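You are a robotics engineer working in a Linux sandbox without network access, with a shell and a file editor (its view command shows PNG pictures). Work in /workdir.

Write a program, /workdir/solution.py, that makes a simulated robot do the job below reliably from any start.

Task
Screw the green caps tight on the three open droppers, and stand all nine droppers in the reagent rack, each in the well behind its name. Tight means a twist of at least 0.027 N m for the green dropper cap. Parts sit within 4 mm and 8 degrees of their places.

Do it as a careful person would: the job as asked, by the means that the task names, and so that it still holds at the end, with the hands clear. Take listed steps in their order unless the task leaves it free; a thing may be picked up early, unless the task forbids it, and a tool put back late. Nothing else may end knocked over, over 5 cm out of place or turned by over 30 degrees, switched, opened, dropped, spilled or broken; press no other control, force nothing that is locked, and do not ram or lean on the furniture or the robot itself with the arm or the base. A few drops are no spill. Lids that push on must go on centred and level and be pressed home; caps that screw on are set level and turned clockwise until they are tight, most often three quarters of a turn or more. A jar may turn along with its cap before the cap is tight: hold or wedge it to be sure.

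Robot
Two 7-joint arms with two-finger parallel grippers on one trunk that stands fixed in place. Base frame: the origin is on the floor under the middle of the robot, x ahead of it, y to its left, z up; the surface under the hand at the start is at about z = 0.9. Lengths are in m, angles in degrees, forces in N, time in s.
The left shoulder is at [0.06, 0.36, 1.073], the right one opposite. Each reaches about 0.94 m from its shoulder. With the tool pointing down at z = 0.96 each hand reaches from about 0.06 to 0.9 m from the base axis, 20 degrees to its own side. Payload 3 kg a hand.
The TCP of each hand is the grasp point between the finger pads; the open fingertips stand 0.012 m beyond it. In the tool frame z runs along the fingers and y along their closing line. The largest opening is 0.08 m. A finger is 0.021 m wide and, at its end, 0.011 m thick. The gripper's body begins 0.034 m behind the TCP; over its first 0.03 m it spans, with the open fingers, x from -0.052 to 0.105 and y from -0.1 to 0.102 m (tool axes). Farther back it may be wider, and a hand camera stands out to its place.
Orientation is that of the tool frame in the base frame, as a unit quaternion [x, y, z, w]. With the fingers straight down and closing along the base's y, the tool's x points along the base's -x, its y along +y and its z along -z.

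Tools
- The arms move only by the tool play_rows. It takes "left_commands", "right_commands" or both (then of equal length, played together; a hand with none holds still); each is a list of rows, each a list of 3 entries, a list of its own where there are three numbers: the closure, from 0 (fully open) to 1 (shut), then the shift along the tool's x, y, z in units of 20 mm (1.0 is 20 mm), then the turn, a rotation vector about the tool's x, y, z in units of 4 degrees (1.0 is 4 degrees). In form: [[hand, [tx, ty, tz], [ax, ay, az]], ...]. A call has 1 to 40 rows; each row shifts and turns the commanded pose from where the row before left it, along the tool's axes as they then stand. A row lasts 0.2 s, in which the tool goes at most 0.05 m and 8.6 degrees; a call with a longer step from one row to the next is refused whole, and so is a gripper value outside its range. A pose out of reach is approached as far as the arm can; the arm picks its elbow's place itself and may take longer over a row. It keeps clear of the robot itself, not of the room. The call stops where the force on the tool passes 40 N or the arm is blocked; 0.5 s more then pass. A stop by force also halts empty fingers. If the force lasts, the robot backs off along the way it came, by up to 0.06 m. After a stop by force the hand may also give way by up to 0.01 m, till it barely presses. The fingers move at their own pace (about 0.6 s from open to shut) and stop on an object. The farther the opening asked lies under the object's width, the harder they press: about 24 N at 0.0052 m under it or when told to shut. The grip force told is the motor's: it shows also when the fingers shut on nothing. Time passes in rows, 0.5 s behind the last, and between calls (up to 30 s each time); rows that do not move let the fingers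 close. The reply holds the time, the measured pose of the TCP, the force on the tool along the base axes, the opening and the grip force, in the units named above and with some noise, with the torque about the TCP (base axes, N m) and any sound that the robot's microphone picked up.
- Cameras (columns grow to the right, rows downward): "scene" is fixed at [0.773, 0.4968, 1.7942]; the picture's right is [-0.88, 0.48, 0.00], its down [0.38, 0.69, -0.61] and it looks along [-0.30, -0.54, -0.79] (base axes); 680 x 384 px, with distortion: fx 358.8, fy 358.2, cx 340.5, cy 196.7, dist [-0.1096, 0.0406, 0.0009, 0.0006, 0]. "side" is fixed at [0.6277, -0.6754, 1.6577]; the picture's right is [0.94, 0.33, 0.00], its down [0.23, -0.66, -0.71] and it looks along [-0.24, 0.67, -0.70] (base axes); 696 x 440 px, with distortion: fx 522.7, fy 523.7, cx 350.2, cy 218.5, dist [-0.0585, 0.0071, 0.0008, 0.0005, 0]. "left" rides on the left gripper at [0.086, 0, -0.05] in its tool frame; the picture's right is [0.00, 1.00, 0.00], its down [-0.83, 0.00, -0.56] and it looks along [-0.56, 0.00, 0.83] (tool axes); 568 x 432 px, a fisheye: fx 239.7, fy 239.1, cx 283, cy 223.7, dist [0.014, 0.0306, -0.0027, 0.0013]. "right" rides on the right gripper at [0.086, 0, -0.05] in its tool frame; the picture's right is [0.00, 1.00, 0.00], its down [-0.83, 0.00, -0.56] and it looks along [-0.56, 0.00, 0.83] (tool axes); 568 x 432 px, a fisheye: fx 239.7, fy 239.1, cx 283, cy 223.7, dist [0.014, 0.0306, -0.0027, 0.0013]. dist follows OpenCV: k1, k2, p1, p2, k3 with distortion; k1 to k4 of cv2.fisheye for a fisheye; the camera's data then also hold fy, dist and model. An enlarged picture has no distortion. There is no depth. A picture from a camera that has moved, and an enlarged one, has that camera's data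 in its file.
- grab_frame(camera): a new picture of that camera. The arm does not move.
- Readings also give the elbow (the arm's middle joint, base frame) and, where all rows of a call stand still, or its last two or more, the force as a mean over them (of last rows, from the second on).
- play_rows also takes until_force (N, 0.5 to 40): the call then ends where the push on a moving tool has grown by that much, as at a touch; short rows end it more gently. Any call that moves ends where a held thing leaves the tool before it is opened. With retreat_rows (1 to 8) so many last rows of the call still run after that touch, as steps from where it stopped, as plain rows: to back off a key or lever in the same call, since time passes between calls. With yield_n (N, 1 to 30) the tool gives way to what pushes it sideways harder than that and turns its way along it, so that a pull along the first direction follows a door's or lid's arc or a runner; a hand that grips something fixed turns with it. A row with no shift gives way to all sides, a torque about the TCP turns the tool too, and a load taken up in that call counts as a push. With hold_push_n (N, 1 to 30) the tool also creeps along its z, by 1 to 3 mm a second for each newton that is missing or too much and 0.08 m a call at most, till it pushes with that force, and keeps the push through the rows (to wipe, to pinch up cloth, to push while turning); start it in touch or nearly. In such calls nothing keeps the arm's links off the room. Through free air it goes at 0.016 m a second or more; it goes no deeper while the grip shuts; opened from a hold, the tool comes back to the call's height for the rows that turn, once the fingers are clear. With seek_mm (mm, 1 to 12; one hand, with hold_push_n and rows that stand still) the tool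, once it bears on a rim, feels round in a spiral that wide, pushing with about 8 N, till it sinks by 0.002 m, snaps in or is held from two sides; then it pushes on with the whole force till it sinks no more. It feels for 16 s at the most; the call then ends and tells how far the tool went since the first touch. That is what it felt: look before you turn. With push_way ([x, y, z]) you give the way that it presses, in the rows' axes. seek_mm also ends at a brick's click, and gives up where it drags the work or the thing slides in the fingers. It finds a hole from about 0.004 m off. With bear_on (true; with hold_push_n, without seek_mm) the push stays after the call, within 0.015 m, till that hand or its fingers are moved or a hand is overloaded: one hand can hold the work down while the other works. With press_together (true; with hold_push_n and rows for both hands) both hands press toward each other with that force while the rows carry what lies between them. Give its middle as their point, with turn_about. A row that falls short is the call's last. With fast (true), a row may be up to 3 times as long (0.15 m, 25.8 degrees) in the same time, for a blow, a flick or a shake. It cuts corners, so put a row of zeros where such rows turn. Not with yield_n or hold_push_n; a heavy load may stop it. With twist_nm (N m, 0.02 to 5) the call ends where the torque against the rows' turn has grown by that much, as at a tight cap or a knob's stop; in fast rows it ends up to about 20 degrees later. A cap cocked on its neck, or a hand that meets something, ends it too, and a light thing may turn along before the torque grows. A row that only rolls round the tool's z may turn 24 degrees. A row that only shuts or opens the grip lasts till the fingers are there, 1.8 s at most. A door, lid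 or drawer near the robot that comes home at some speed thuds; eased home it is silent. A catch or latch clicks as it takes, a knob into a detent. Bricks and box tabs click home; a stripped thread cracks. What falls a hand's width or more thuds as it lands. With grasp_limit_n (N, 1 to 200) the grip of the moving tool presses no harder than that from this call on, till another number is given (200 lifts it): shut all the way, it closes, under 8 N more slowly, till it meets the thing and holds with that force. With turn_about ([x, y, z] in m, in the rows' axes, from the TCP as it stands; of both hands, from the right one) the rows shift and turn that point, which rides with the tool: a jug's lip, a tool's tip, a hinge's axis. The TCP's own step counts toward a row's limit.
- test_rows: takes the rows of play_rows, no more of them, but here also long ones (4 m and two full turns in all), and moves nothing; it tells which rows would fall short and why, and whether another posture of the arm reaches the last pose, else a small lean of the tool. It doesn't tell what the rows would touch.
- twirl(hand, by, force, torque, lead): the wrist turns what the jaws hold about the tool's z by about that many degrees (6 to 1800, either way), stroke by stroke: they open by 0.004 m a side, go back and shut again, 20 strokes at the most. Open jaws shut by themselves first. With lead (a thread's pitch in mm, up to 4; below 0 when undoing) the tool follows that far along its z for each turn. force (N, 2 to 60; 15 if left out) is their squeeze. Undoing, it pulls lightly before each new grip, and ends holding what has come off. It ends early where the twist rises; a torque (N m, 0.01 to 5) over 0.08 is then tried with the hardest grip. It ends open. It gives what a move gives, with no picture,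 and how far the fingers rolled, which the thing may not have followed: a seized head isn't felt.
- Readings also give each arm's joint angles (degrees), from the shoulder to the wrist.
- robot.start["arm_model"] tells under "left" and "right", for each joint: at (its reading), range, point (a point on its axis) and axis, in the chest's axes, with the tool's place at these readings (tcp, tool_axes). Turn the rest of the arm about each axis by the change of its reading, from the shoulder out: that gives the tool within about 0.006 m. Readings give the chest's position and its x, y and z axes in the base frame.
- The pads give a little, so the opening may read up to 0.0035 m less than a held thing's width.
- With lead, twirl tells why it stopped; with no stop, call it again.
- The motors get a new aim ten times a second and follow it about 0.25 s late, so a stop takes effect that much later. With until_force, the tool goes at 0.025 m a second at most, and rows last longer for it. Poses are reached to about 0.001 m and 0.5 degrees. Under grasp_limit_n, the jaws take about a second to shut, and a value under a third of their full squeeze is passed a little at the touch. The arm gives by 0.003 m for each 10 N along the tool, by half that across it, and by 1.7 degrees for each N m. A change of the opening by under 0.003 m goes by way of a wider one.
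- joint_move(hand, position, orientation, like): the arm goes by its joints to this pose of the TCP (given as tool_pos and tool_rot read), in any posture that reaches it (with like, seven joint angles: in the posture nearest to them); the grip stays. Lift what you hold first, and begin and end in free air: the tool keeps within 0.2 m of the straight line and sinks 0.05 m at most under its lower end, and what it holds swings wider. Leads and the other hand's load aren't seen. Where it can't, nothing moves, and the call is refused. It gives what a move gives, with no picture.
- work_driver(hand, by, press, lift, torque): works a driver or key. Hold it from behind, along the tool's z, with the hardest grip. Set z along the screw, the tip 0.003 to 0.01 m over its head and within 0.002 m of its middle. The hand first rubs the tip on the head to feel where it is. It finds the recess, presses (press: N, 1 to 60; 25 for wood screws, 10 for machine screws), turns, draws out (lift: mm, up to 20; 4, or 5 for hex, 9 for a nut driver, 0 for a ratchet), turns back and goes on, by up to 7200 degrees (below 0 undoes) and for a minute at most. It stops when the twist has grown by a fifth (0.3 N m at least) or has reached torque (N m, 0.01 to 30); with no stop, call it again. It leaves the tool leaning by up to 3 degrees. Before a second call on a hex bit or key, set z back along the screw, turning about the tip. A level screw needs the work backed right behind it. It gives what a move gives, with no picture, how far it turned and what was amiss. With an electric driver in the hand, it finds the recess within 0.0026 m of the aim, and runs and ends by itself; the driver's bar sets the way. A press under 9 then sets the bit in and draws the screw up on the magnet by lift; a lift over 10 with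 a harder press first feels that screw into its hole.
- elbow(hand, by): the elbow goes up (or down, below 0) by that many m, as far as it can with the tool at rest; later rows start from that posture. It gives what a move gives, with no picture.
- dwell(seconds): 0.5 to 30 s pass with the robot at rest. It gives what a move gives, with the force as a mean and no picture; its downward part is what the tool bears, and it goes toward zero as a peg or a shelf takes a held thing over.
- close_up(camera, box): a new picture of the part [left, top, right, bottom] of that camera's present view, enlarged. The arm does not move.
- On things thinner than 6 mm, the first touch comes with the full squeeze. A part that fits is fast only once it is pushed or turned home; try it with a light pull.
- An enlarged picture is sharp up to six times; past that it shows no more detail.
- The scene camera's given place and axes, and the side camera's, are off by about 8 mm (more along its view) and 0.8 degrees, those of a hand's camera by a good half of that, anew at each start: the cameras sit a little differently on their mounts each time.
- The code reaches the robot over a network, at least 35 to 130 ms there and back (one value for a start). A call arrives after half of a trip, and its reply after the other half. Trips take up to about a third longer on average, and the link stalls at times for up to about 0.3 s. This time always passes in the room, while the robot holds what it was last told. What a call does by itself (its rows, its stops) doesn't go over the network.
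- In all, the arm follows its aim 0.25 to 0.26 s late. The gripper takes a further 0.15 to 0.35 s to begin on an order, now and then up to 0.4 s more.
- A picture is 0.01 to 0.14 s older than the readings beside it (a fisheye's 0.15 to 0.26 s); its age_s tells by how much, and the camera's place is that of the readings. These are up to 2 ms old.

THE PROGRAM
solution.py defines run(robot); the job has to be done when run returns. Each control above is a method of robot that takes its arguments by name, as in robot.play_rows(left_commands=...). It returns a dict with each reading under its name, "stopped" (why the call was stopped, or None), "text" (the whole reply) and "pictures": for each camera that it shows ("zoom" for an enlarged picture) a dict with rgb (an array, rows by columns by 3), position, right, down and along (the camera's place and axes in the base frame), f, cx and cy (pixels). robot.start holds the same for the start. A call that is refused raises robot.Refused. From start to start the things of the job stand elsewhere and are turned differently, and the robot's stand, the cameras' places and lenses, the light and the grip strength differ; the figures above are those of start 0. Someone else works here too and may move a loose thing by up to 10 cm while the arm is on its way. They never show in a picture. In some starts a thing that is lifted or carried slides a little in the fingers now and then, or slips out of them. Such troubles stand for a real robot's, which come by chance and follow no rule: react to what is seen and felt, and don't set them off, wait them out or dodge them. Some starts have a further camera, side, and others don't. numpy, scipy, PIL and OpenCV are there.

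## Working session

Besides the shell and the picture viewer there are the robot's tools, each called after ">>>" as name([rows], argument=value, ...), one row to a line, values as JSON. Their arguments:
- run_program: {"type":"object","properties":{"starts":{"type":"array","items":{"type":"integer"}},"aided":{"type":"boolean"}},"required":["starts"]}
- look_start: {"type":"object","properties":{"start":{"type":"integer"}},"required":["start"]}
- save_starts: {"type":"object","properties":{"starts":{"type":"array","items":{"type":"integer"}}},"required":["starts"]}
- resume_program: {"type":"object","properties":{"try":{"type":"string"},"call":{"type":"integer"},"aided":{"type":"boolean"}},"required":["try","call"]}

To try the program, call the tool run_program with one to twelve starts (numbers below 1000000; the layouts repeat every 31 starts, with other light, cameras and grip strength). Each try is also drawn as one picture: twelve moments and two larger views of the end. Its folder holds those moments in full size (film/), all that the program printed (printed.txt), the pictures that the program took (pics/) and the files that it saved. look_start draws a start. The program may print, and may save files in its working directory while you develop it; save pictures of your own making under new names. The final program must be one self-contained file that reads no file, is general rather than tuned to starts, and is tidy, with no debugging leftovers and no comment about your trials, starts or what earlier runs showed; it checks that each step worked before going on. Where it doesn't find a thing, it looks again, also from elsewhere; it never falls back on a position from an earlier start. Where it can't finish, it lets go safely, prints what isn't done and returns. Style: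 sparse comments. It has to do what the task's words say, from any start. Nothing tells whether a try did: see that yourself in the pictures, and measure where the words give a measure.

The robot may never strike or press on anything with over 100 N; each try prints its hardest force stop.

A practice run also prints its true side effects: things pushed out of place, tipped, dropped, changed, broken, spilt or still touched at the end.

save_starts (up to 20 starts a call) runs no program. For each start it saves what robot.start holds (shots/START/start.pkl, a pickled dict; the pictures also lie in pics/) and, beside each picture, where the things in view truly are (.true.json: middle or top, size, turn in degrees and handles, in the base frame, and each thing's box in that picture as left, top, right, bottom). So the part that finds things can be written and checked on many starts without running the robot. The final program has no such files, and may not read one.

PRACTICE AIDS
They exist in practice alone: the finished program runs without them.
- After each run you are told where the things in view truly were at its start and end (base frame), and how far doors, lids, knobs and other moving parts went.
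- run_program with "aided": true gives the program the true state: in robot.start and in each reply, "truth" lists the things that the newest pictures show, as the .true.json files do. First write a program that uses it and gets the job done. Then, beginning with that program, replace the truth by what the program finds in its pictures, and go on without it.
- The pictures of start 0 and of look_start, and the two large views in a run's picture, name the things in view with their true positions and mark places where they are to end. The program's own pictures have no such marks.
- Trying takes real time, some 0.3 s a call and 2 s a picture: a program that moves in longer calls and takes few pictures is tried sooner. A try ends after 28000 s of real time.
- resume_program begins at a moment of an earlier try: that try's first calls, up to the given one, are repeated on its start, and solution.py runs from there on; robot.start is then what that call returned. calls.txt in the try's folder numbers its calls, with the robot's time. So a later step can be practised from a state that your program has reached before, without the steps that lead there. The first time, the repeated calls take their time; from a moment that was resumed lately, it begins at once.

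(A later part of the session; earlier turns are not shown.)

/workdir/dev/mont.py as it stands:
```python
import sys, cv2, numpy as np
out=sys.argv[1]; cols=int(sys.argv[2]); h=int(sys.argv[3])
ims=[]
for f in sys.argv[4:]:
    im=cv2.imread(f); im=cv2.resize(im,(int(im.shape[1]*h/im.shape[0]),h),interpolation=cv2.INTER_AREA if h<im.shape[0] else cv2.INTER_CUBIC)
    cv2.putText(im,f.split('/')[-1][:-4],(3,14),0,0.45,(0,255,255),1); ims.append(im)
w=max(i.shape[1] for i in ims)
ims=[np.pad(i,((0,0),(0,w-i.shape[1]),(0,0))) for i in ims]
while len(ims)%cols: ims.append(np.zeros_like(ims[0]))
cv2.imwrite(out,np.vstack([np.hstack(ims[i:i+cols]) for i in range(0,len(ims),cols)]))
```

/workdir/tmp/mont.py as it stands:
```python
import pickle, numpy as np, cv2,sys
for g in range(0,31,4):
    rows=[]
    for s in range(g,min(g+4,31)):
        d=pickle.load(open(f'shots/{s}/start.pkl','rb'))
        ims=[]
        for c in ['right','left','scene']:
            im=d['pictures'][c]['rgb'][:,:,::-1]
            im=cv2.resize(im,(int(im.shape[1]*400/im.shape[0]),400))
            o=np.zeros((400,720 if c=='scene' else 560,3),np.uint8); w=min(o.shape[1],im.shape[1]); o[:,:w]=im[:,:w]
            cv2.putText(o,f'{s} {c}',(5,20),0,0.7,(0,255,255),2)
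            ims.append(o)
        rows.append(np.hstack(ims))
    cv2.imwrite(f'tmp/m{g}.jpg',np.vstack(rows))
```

View /workdir/tmp/a.jpg

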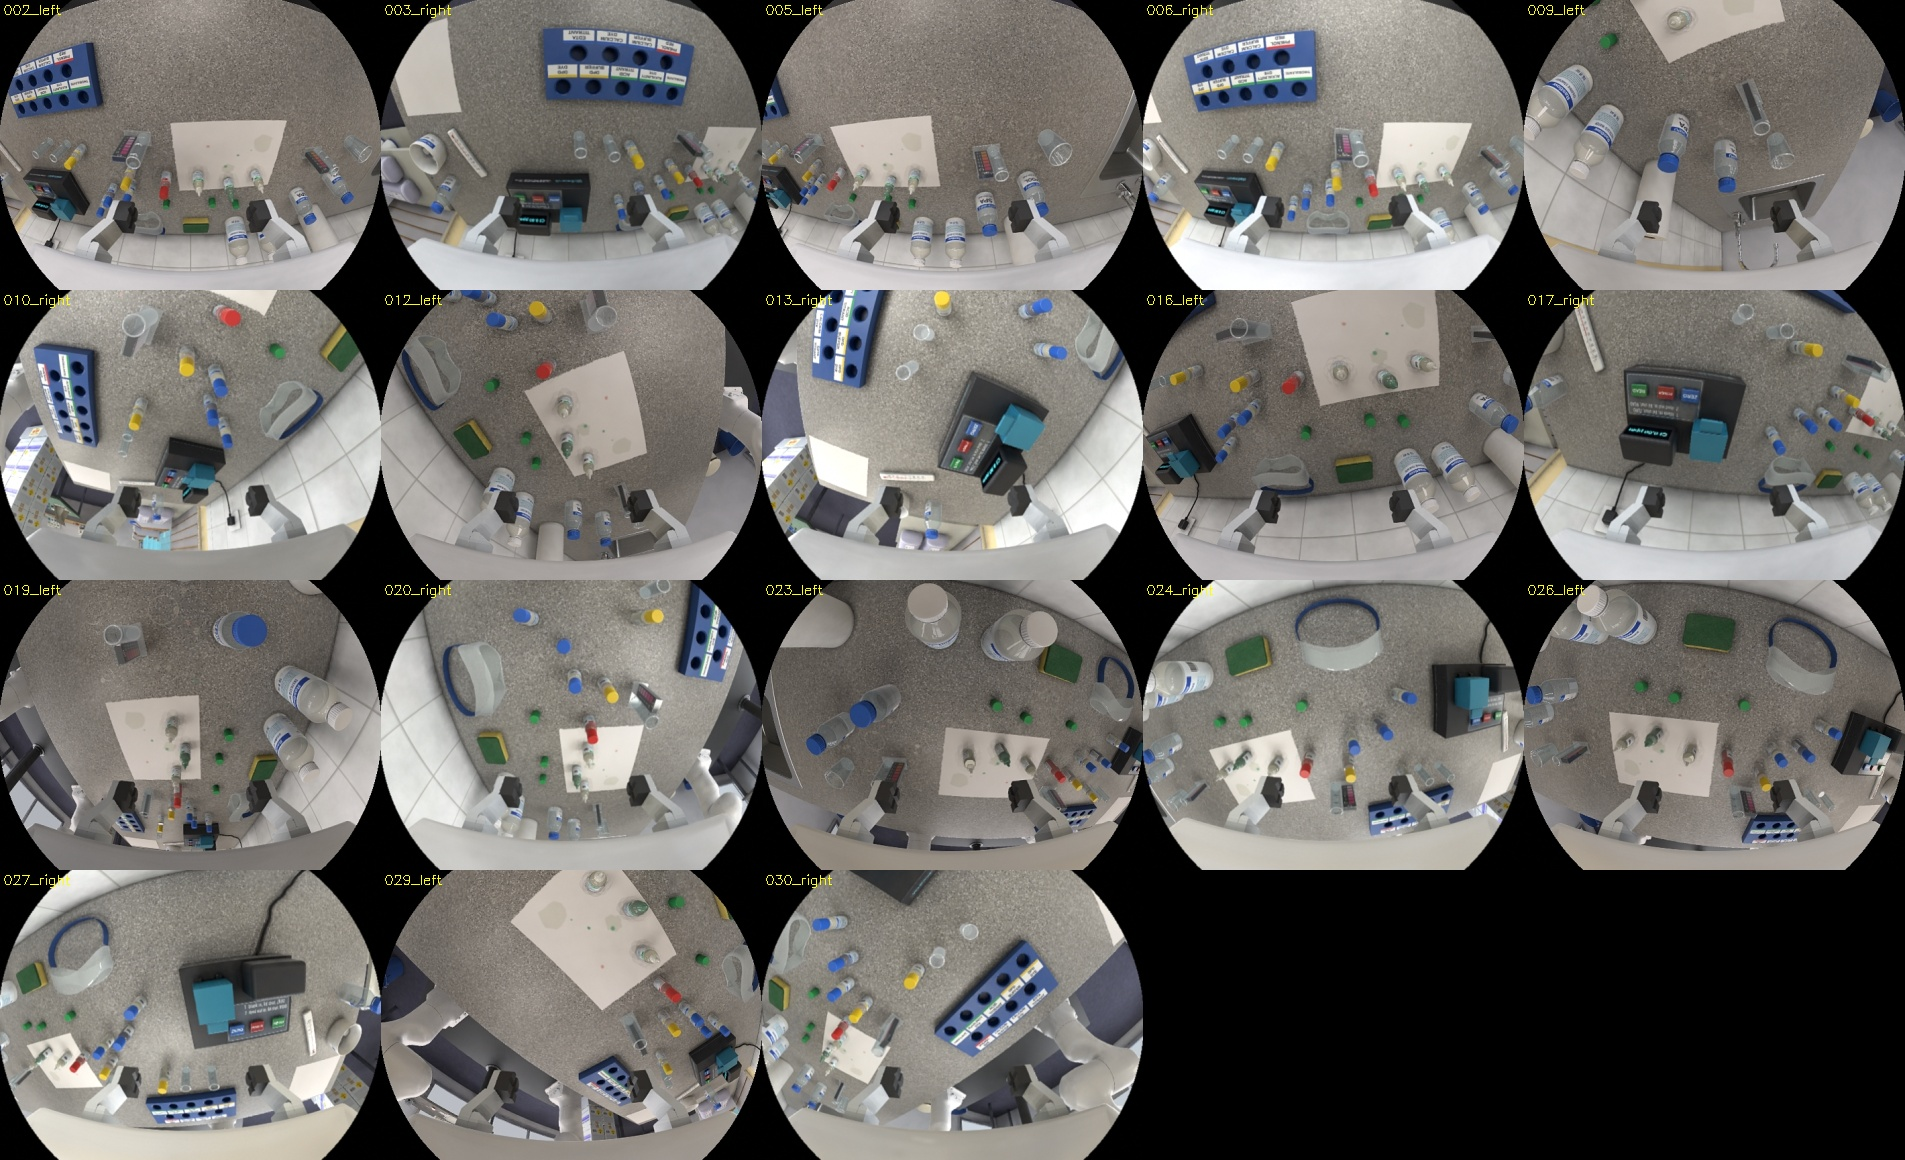

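```bash
cd /workdir; ls; ls dev runs; cat dev/base.py; cat dev/e5.py
```

```text
dev
pics
runs
shots
solution.py
start0
tmp
dev:
base.py
e1.py
e2.py
e3.py
e4.py
e5.py
mont.py

runs:
003_start0
004_start0
005_start0
006_start0
007_start0
008_start0
009_start0
010_start0
011_start1
011_start12
011_start15
011_start3
import time, pickle, os
import numpy as np, cv2
from scipy.spatial.transform import Rotation as Rot

def down(yaw=0.0, pitch=0.0):
    return (Rot.from_euler('z', yaw, degrees=True) * Rot.from_euler('y', -pitch, degrees=True) * Rot.from_quat([0, 1, 0, 0])).as_matrix()

class Bot:
    def __init__(s, robot):
        s.r = robot; s.last = robot.start; s.n = 0; s.dt = 0
        s.grip = {h: (1.0 if s.last[h + '_gripper_force'] > 3 else 1 - min(1, s.last[h + '_gripper_width'] / 0.08)) for h in ('left', 'right')}
        s.cmd = {h: s.pose(h) for h in ('left', 'right')}
    def pose(s, h):
        return np.array(s.last[h + '_tool_pos'], float), Rot.from_quat(s.last[h + '_tool_rot']).as_matrix()
    def call(s, name, **k):
        t = time.time()
        r = getattr(s.r, name)(**k)
        if 'left_tool_pos' in r: s.last = r
        s.dt = time.time() - t
        return r
    def sync(s, h): s.cmd[h] = s.pose(h)
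    def rows(s, h, p, R=None, step=0.04, ang=8.0):
        p0, R0 = s.cmd[h]
        R = R0 if R is None else R
        rv = Rot.from_matrix(R0.T @ R).as_rotvec()
        d = np.asarray(p, float) - p0
        n = int(max(1, np.ceil(np.linalg.norm(d) / step), np.ceil(np.degrees(np.linalg.norm(rv)) / ang)))
        out = []
        for i in range(n):
            Ri = R0 @ Rot.from_rotvec(rv * i / n).as_matrix()
            out.append([s.grip[h], (Ri.T @ d / n / 0.02).tolist(), (np.degrees(rv) / n / 4).tolist()])
        s.cmd[h] = (np.asarray(p, float), R)
        return out
    def go(s, h, p, R=None, step=0.04, ang=8.0, still=0, **k):
        rows = s.rows(h, p, R, step, ang) + [[s.grip[h], [0, 0, 0], [0, 0, 0]]] * still
        for i in range(0, len(rows), 40):
            r = s.call('play_rows', **{h + '_commands': rows[i:i + 40]}, **k)
            if r['stopped']: s.sync(h); break
        show(s, h, 'go %s err %s' % (np.round(p, 4), np.round((s.pose(h)[0] - p) * 1000, 1)))
        return r
    def hold(s, h, g, n=1, **k):
        s.grip[h] = g
        return s.call('play_rows', **{h + '_commands': [[g, [0, 0, 0], [0, 0, 0]]] * n}, **k)
    def trim(s, h, p, tol=0.0003, tries=5, gain=0.8, z=False):
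        for i in range(tries):
            e = np.array(p) - s.pose(h)[0]
            if not z: e[2] = 0
            if np.linalg.norm(e) < tol: break
            s.go(h, s.cmd[h][0] + gain * e, still=1)
            print('     trim left', np.round((s.pose(h)[0] - p) * 1000, 1)[:2])

def tr(r, name, near=None):
    L = [t for t in r.get('truth', []) if t['name'] == name]
    if near is not None: L.sort(key=lambda t: np.linalg.norm(np.array(t['centre'][:2]) - near[:2]))
    return L[0] if L else None
def show(b, h, tag, r=None, near=None, name=None):
    q = r or b.last; r = b.last
    R = b.pose(h)[1]
    s = f"{tag}: t {r['time_s']} dt {b.dt:.1f} p {r[h+'_tool_pos']} yaw {np.degrees(np.arctan2(-R[1,0], -R[0,0])):.1f} lean {np.degrees(R[:2,2]).round(1)} F {r[h+'_wrist_force']} T {r[h+'_wrist_torque']} w {r[h+'_gripper_width']}"
    extra = [l[:160] for l in r['text'].split('\n') if not l.startswith(('time_s', 'left_', 'right_', 'chest', 'left joints', 'right joints'))]
    print(s, extra or '')
    if near is not None:
        print('      ', *[(n[:9], t['centre'], t['yaw'], t['tilt'], t['foot_top_z']) for n in ('green dropper cap', name) for t in [tr(q, n, np.array(near))] if t])

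def project(pic, P):
    P = np.asarray(P, float) - pic['position']
    x, y, z = P @ pic['right'], P @ pic['down'], P @ pic['along']
    f, fy = pic['f'], pic.get('fy', pic['f'])
    k = pic.get('dist')
    if pic.get('model') == 'fisheye':
        r = np.hypot(x, y) + 1e-12; th = np.arctan2(r, z); t2 = th * th
        td = th * (1 + t2 * (k[0] + t2 * (k[1] + t2 * (k[2] + t2 * k[3]))))
        a, b = x / r * td, y / r * td
    else:
        a, b = x / z, y / z
        if k is not None:
            r2 = a * a + b * b; g = 1 + r2 * (k[0] + r2 * (k[1] + r2 * k[4]))
            a, b = a * g + 2 * k[2] * a * b + k[3] * (r2 + 2 * a * a), b * g + k[2] * (r2 + 2 * b * b) + 2 * k[3] * a * b
    return np.stack([f * a + pic['cx'], fy * b + pic['cy']], -1)
import json
def both(b, tl, tr_, step=0.07, ang=15):
    T = {'left': tl, 'right': tr_}
    n = max(max(np.linalg.norm(np.array(T[h][:3]) - b.cmd[h][0]) / step, abs(T[h][3] - b.yaw[h]) / ang, abs(T[h][4] - b.pit[h]) / 8) for h in T)
    n = int(np.ceil(n)) + 1
    C = {}
    for h in T:
        p0, R0 = b.cmd[h]; rows = []; pa, Ra = p0, R0
        for i in range(1, n + 1):
            u = i / n
            p = p0 + u * (np.array(T[h][:3]) - p0); R = down(b.yaw[h] + u * (T[h][3] - b.yaw[h]), b.pit[h] + u * (T[h][4] - b.pit[h]))
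            rows.append([0.0, (Ra.T @ (p - pa) / 0.02).tolist(), (np.degrees(Rot.from_matrix(Ra.T @ R).as_rotvec()) / 4).tolist()])
            pa, Ra = p, R
        b.cmd[h] = (pa, Ra); b.yaw[h] = T[h][3]; b.pit[h] = T[h][4]
        C[h + '_commands'] = rows + [[0.0, [0, 0, 0], [0, 0, 0]]] * 3
    r = b.call('play_rows', fast=True, **C)
    for h in T: show(b, h, '%s err %s %s' % (h, np.round((b.pose(h)[0] - T[h][:3]) * 1000, 1), b.last[h + '_joint angles']))
def run(robot):
    t0 = time.time()
    b = Bot(robot); b.yaw = {'left': 0, 'right': 0}; b.pit = {'left': 0, 'right': 0}
    truth = {}
    V = [((0.44, 0.08, 1.17, 0, 0), (0.44, -0.36, 1.17, 0, 0)),
         ((0.44, 0.36, 1.17, 0, 0), (0.44, -0.08, 1.17, 0, 0)),
         ((0.62, 0.36, 1.17, 70, 15), (0.62, -0.08, 1.17, -70, 15)),
         ((0.62, 0.08, 1.17, 70, 0), (0.62, -0.36, 1.17, -70, 0)),
         ((0.68, 0.08, 1.17, -10, 0), (0.68, -0.36, 1.17, 10, 0)),
         ((0.68, 0.36, 1.17, -90, 0), (0.68, -0.08, 1.17, 90, 0)),
         ((0.76, 0.32, 1.17, -170, -10), (0.74, -0.06, 1.17, 170, -15)),
         ((0.74, 0.06, 1.17, -170, -15), (0.76, -0.32, 1.17, 170, -10)),
         ((0.50, 0.16, 1.17, -130, 0), (0.50, -0.26, 1.17, 130, 0))]
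    for tl, tr_ in V:
        both(b, tl, tr_)
        for h in ('left', 'right'):
            r = b.call('grab_frame', camera=h)
            for t in r.get('truth', []): truth[(t['name'], tuple(t['centre']))] = t
    json.dump(list(truth.values()), open('truth.json', 'w'))
    print('real', time.time() - t0, t0)
```

```bash
cd /workdir; ls runs/011_start3 runs/011_start3/pics; cat runs/011_start3/truth.json | head -c 3000; cat runs/011_start3/pics/*_left.json | head -c 1500; ls shots/0 shots/0/pics; cat shots/0/pics/000_scene.true.json | head -c 3000
```

```text
runs/011_start3:
calls.txt
film
film.png
pics
printed.txt
solution.py
truth.json

runs/011_start3/pics:
000_left.json
000_left.png
000_right.json
000_right.png
000_scene.json
000_scene.png
000_side.json
000_side.png
002_left.json
002_left.png
003_right.json
003_right.png
005_left.json
005_left.png
006_right.json
006_right.png
009_left.json
009_left.png
010_right.json
010_right.png
012_left.json
012_left.png
013_right.json
013_right.png
016_left.json
016_left.png
017_right.json
017_right.png
019_left.json
019_left.png
020_right.json
020_right.png
023_left.json
023_left.png
024_right.json
024_right.png
026_left.json
026_left.png
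027_right.json
027_right.png
029_left.json
029_left.png
030_right.json
030_right.png
[{"name": "thiosulfate dropper", "centre": [0.64, 0.26, 0.941], "size": [0.026, 0.026, 0.081], "yaw": -102.0, "tilt": 0, "foot_top_z": [0.901, 0.982]}, {"name": "alkalinity dye dropper", "centre": [0.667, 0.185, 0.941], "size": [0.026, 0.026, 0.081], "yaw": -103.0, "tilt": 0, "foot_top_z": [0.901, 0.982]}, {"name": "acid titrant dropper", "centre": [0.64, 0.1, 0.941], "size": [0.026, 0.026, 0.081], "yaw": -85.0, "tilt": 0, "foot_top_z": [0.901, 0.982]}, {"name": "dpd buffer dropper", "centre": [0.553, -0.215, 0.94], "size": [0.026, 0.026, 0.081], "yaw": -94.0, "tilt": 0, "foot_top_z": [0.9, 0.981]}, {"name": "dpd dye dropper", "centre": [0.613, -0.074, 0.94], "size": [0.026, 0.026, 0.081], "yaw": -74.0, "tilt": 0, "foot_top_z": [0.9, 0.981]}, {"name": "phenol red dropper", "centre": [0.64, 0.016, 0.94], "size": [0.026, 0.026, 0.081], "yaw": -51.0, "tilt": 0, "foot_top_z": [0.9, 0.981]}, {"name": "calcium buffer dropper", "centre": [0.676, -0.09, 0.94], "size": [0.026, 0.026, 0.081], "yaw": -106.0, "tilt": 0, "foot_top_z": [0.9, 0.981]}, {"name": "calcium dye dropper", "centre": [0.694, -0.156, 0.94], "size": [0.026, 0.026, 0.081], "yaw": -76.0, "tilt": 0, "foot_top_z": [0.9, 0.981]}, {"name": "edta titrant dropper", "centre": [0.756, -0.208, 0.94], "size": [0.026, 0.026, 0.081], "yaw": -82.0, "tilt": 0, "foot_top_z": [0.9, 0.981]}, {"name": "green dropper cap", "centre": [0.772, 0.228, 0.913], "size": [0.021, 0.021, 0.027], "yaw": 77.0, "tilt": 0, "foot_top_z": [0.9, 0.927]}, {"name": "green dropper cap", "centre": [0.758, 0.148, 0.913], "size": [0.021, 0.021, 0.027], "yaw": -94.0, "tilt": 0, "foot_top_z": [0.9, 0.927]}, {"name": "green dropper cap", "centre": [0.765, 0.003, 0.913], "size":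 [0.021, 0.021, 0.027], "yaw": -64.0, "tilt": 0, "foot_top_z": [0.9, 0.927]}, {"name": "photometer vial", "centre": [0.53, -0.34, 0.936], "size": [0.025, 0.025, 0.072], "yaw": -90.0, "tilt": 0, "foot_top_z": [0.9, 0.972]}, {"name": "yellow dropper cap", "centre": [0.553, -0.215, 0.971], "size": [0.021, 0.021, 0.027], "yaw": -94.0, "tilt": 0, "foot_top_z": [0.958, 0.985]}, {"name": "photometer vial", "centre": [0.54, -0.27, 0.936], "size": [0.025, 0.025, 0.072], "yaw": -90.0, "tilt": 0, "foot_top_z": [0.9, 0.972]}, {"name": "chlorine comparator", "centre": [0.528, -0.046, 0.947], "size": [0.068, 0.038, 0.094], "yaw": -96.0, "tilt": 0, "foot_top_z": [0.9, 0.994]}, {"name": "yellow dropper cap", "centre": [0.613, -0.074, 0.971], "size": [0.021, 0.021, 0.027], "yaw": -74.0, "tilt": 0, "foot_top_z": [0.958, 0.985]}, {"name": "pH comparator", "centre": [0.572, 0.444, 0.947], "size": [0.068, 0.038, 0.094], "yaw": -82.0, "tilt": 0, "foot_top_z": [0.9, 0.994]}, {"name": "blue dropper cap", "centre": [0.676, -0.09, 0.971], "size": [0.021, 0.021, 0.027], "yaw": -106.0, "tilt": 0, "foot_top_z": [0.958, 0.985]}, {"name": "spa sample bottle cap", "centre": [0.75, 0.46, 1.023], "size": [0.039, 0.039, 0.016], "yaw": -84.0, "tilt": 0, "foot_top_z": [1.015, 1.031]}, {"name": "re{"position": [0.5861, 0.1909, 1.242], "right": [-0.0008, 1.0, -0.0009], "down": [0.8271, 0.0012, 0.562], "along": [0.562, -0.0004, -0.8271], "f": 239.7, "cx": 283.0, "cy": 223.7, "fy": 239.1, "dist": [0.014, 0.0306, -0.0027, 0.0013], "model": "fisheye", "age_s": 0.205}{"position": [0.3522, 0.0801, 1.2204], "right": [-0.0009, 1.0, -0.0009], "down": [0.8272, 0.0012, 0.5619], "along": [0.5619, -0.0003, -0.8272], "f": 239.7, "cx": 283.0, "cy": 223.7, "fy": 239.1, "dist": [0.014, 0.0306, -0.0027, 0.0013], "model": "fisheye",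 "age_s": 0.202}{"position": [0.3559, 0.36, 1.2209], "right": [-0.0005, 1.0, -0.0009], "down": [0.8272, 0.0009, 0.562], "along": [0.562, -0.0004, -0.8272], "f": 239.7, "cx": 283.0, "cy": 223.7, "fy": 239.1, "dist": [0.014, 0.0306, -0.0027, 0.0013], "model": "fisheye", "age_s": 0.194}{"position": [0.5892, 0.2698, 1.1952], "right": [-0.9411, 0.3381, 0.0002], "down": [0.2209, 0.6146, 0.7573], "along": [0.2559, 0.7127, -0.6531], "f": 239.7, "cx": 283.0, "cy": 223.7, "fy": 239.1, "dist": [0.014, 0.0306, -0.0027, 0.0013], "model": "fisheye", "age_s": 0.197}{"position": [0.5901, -0.0018, 1.2222], "right": [-0.9401, 0.3407, 0.0029], "down": [0.2837, 0.7781, 0.5604], "along": [0.1886, 0.5277, -0.8283], "f": 239.7, "cx": 283.0, "cy": 223.7, "fy": 239.1, "dist": [0.014, 0.0306, -0.0027, 0.0013], "model": "fisheye", "age_s": 0.213}{"position": [0.5953, 0.0943, 1.2207], "right": [0.1692, 0.9855, 0.0037], "down": [0.8152, -0.142, 0.5616], "along": [0.554, -0.092, -0.8274], "shots/0:
pics
start.pkl

shots/0/pics:
000_left.json
000_left.png
000_left.true.json
000_right.json
000_right.png
000_right.true.json
000_scene.json
000_scene.png
000_scene.true.json
000_side.json
000_side.png
000_side.true.json
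{"time_s": 0.0, "things": [{"name": "thiosulfate dropper", "centre": [0.659, 0.276, 0.941], "size": [0.026, 0.026, 0.081], "yaw": -76.0, "tilt": 0, "foot_top_z": [0.901, 0.982], "box": [331, 332, 343, 349]}, {"name": "alkalinity dye dropper", "centre": [0.652, 0.18, 0.941], "size": [0.026, 0.026, 0.081], "yaw": -70.0, "tilt": 0, "foot_top_z": [0.901, 0.982], "box": [315, 295, 326, 313]}, {"name": "acid titrant dropper", "centre": [0.778, 0.026, 0.94], "size": [0.026, 0.026, 0.081], "yaw": -51.0, "tilt": 0, "foot_top_z": [0.9, 0.981], "box": [243, 267, 257, 286]}, {"name": "dpd buffer dropper", "centre": [0.547, -0.194, 0.94], "size": [0.026, 0.026, 0.081], "yaw": 129.0, "tilt": 0, "foot_top_z": [0.9, 0.981], "box": [290, 179, 299, 194]}, {"name": "dpd dye dropper", "centre": [0.608, -0.095, 0.94], "size": [0.026, 0.026, 0.081], "yaw": -114.0, "tilt": 0, "foot_top_z": [0.9, 0.981], "box": [284, 210, 295, 225]}, {"name": "phenol red dropper", "centre": [0.685, -0.147, 0.94], "size": [0.026, 0.026, 0.081], "yaw": -87.0, "tilt": 0, "foot_top_z": [0.9, 0.981], "box": [252, 208, 265, 223]}, {"name": "calcium buffer dropper", "centre": [0.642, 0.015, 0.94], "size": [0.026, 0.026, 0.081], "yaw": -106.0, "tilt": 0, "foot_top_z": [0.9, 0.981], "box": [290, 245, 301, 260]}, {"name": "calcium dye dropper", "centre": [0.652, -0.035, 0.94], "size": [0.026, 0.026, 0.081], "yaw": -81.0, "tilt": 0, "foot_top_z": [0.9, 0.981], "box": [279, 231, 290, 247]}, {"name": "edta titrant dropper", "centre": [0.68, -0.209, 0.94], "size": [0.026, 0.026, 0.081], "yaw": -70.0, "tilt": 0, "foot_top_z": [0.9, 0.981], "box": [246, 192, 258, 207]}, {"name": "green dropper cap", "centre": [0.784, 0.197, 0.913], "size": [0.021, 0.021, 0.027], "yaw": -106.0, "tilt": 0, "foot_top_z": [0.9, 0.927], "box": [270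, 332, 281, 344]}, {"name": "green dropper cap", "centre": [0.731, 0.109, 0.913], "size": [0.021, 0.021, 0.027], "yaw": -113.0, "tilt": 0, "foot_top_z": [0.9, 0.927], "box": [276, 291, 286, 303]}, {"name": "green dropper cap", "centre": [0.809, 0.095, 0.913], "size": [0.021, 0.021, 0.027], "yaw": -72.0, "tilt": 0, "foot_top_z": [0.9, 0.927], "box": [244, 301, 255, 313]}, {"name": "yellow dropper cap", "centre": [0.547, -0.194, 0.971], "size": [0.021, 0.021, 0.027], "yaw": 129.0, "tilt": 0, "foot_top_z": [0.958, 0.985], "box": [289, 171, 297, 182]}, {"name": "photometer vial", "centre": [0.54, -0.27, 0.936], "size": [0.025, 0.025, 0.072], "yaw": -90.0, "tilt": 0, "foot_top_z": [0.9, 0.972], "box": [281, 157, 291, 178]}, {"name": "yellow dropper cap", "centre": [0.608, -0.095, 0.971], "size": [0.021, 0.021, 0.027], "yaw": -114.0, "tilt": 0, "foot_top_z": [0.958, 0.985], "box": [283, 202, 292, 214]}, {"name": "photometer vial", "centre": [0.53, -0.34, 0.936], "size": [0.025, 0.025, 0.072], "yaw": -90.0, "tilt": 0, "foot_top_z": [0.9, 0.972], "box": [275, 142, 286, 163]}]}
```

```bash
cd /workdir; python3 dev/mont.py tmp/m.jpg 3 432 runs/011_start3/pics/002_left.png runs/011_start3/pics/003_right.png runs/011_start3/pics/006_right.png runs/011_start3/pics/016_left.png runs/011_start3/pics/023_left.png runs/011_start3/pics/024_right.png; ls start0/pics; cat runs/011_start3/calls.txt | head -40
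```

```text
000_left.json
000_left.png
000_right.json
000_right.png
000_scene.json
000_scene.png
000_side.json
000_side.png
1 2.2 s play_rows
2 2.3 s grab_frame
3 2.4 s grab_frame
4 4.6 s play_rows
5 4.7 s grab_frame
6 4.8 s grab_frame
7 7.2 s play_rows
8 7.3 s grab_frame
9 7.3 s grab_frame
10 9.5 s play_rows
11 9.6 s grab_frame
12 9.7 s grab_frame
13 12.3 s play_rows
14 12.4 s grab_frame
15 12.5 s grab_frame
16 15.1 s play_rows
17 15.1 s grab_frame
18 15.2 s grab_frame
19 17.8 s play_rows
20 17.9 s grab_frame
21 18.0 s grab_frame
22 20.2 s play_rows
23 20.2 s grab_frame
24 20.3 s grab_frame
25 22.5 s play_rows
26 22.6 s grab_frame
27 22.7 s grab_frame
```

View /workdir/tmp/m.jpg

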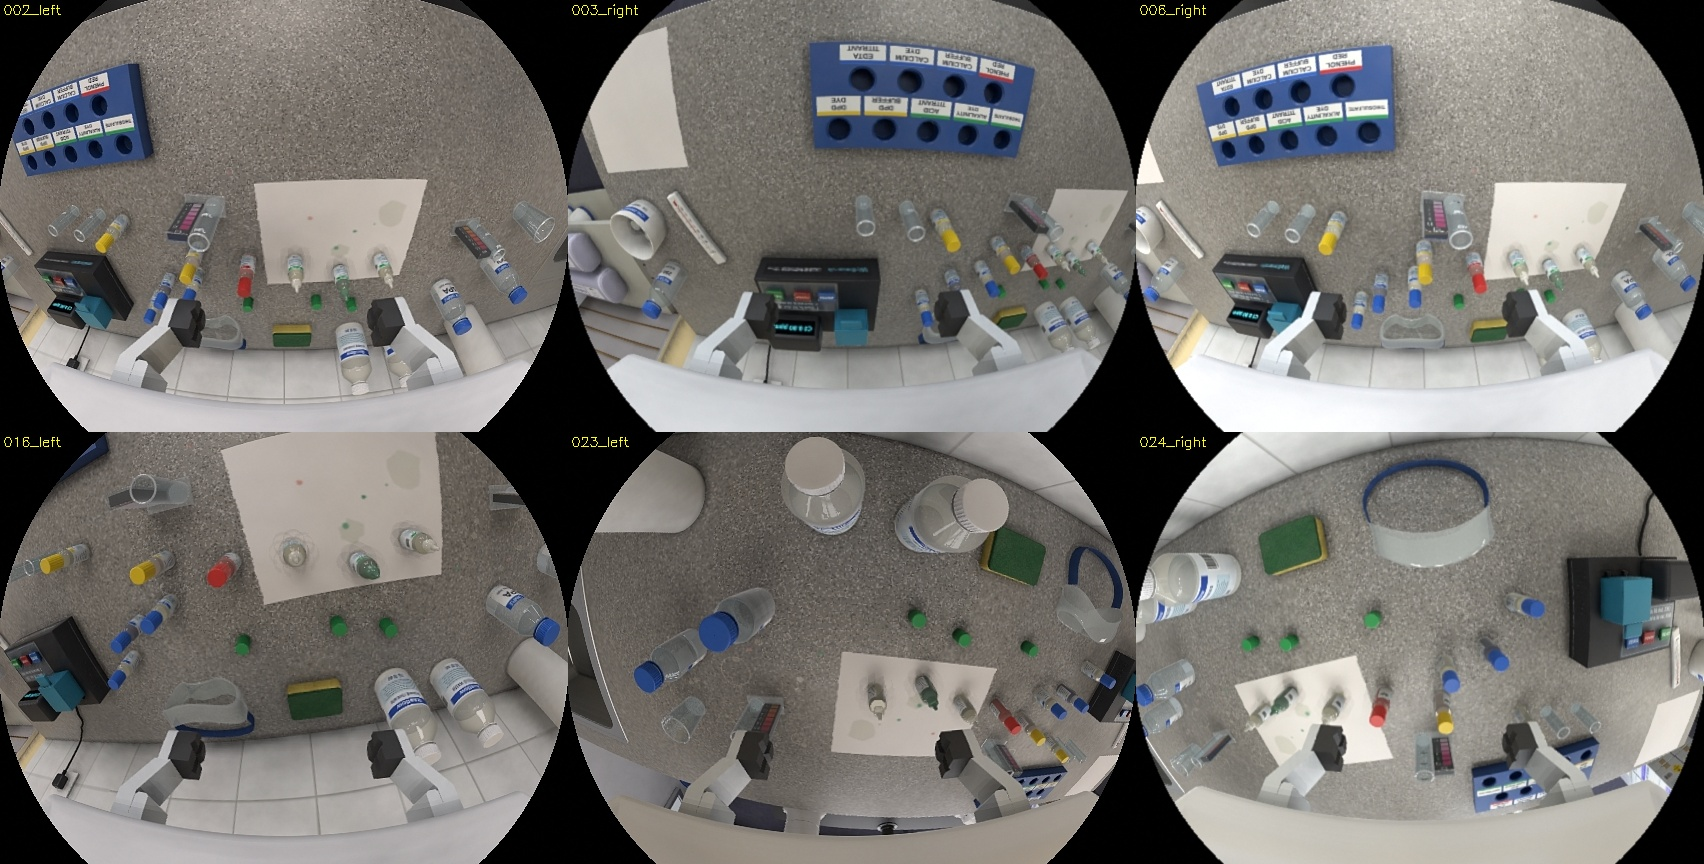

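View /workdir/start0/pics/000_side.png

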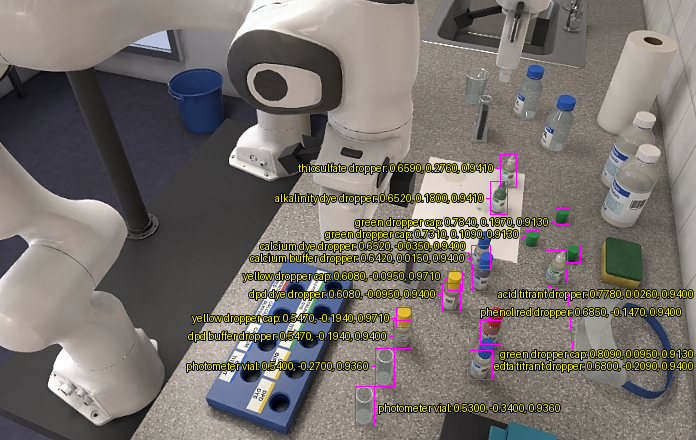

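```bash
cd /workdir; ls runs/003_start0/pics runs/006_start0/pics runs/007_start0/pics | grep png | tr '\n' ' '; python3 dev/mont.py tmp/m.jpg 4 430 $(ls runs/003_start0/pics/*zoom*.png | head -12)
```

```text
000_left.png 000_right.png 000_scene.png 000_side.png 002_right.png 003_zoom.png 005_right.png 006_zoom.png 007_zoom.png 008_zoom.png 011_left.png 012_zoom.png 013_zoom.png 014_zoom.png 000_left.png 000_right.png 000_scene.png 000_side.png 007_zoom.png 038_zoom.png 047_zoom.png 000_left.png 000_right.png 000_scene.png 000_side.png 025_left.png 026_left.png 046_zoom.png 049_zoom.png 051_right.png 052_zoom.png 
```

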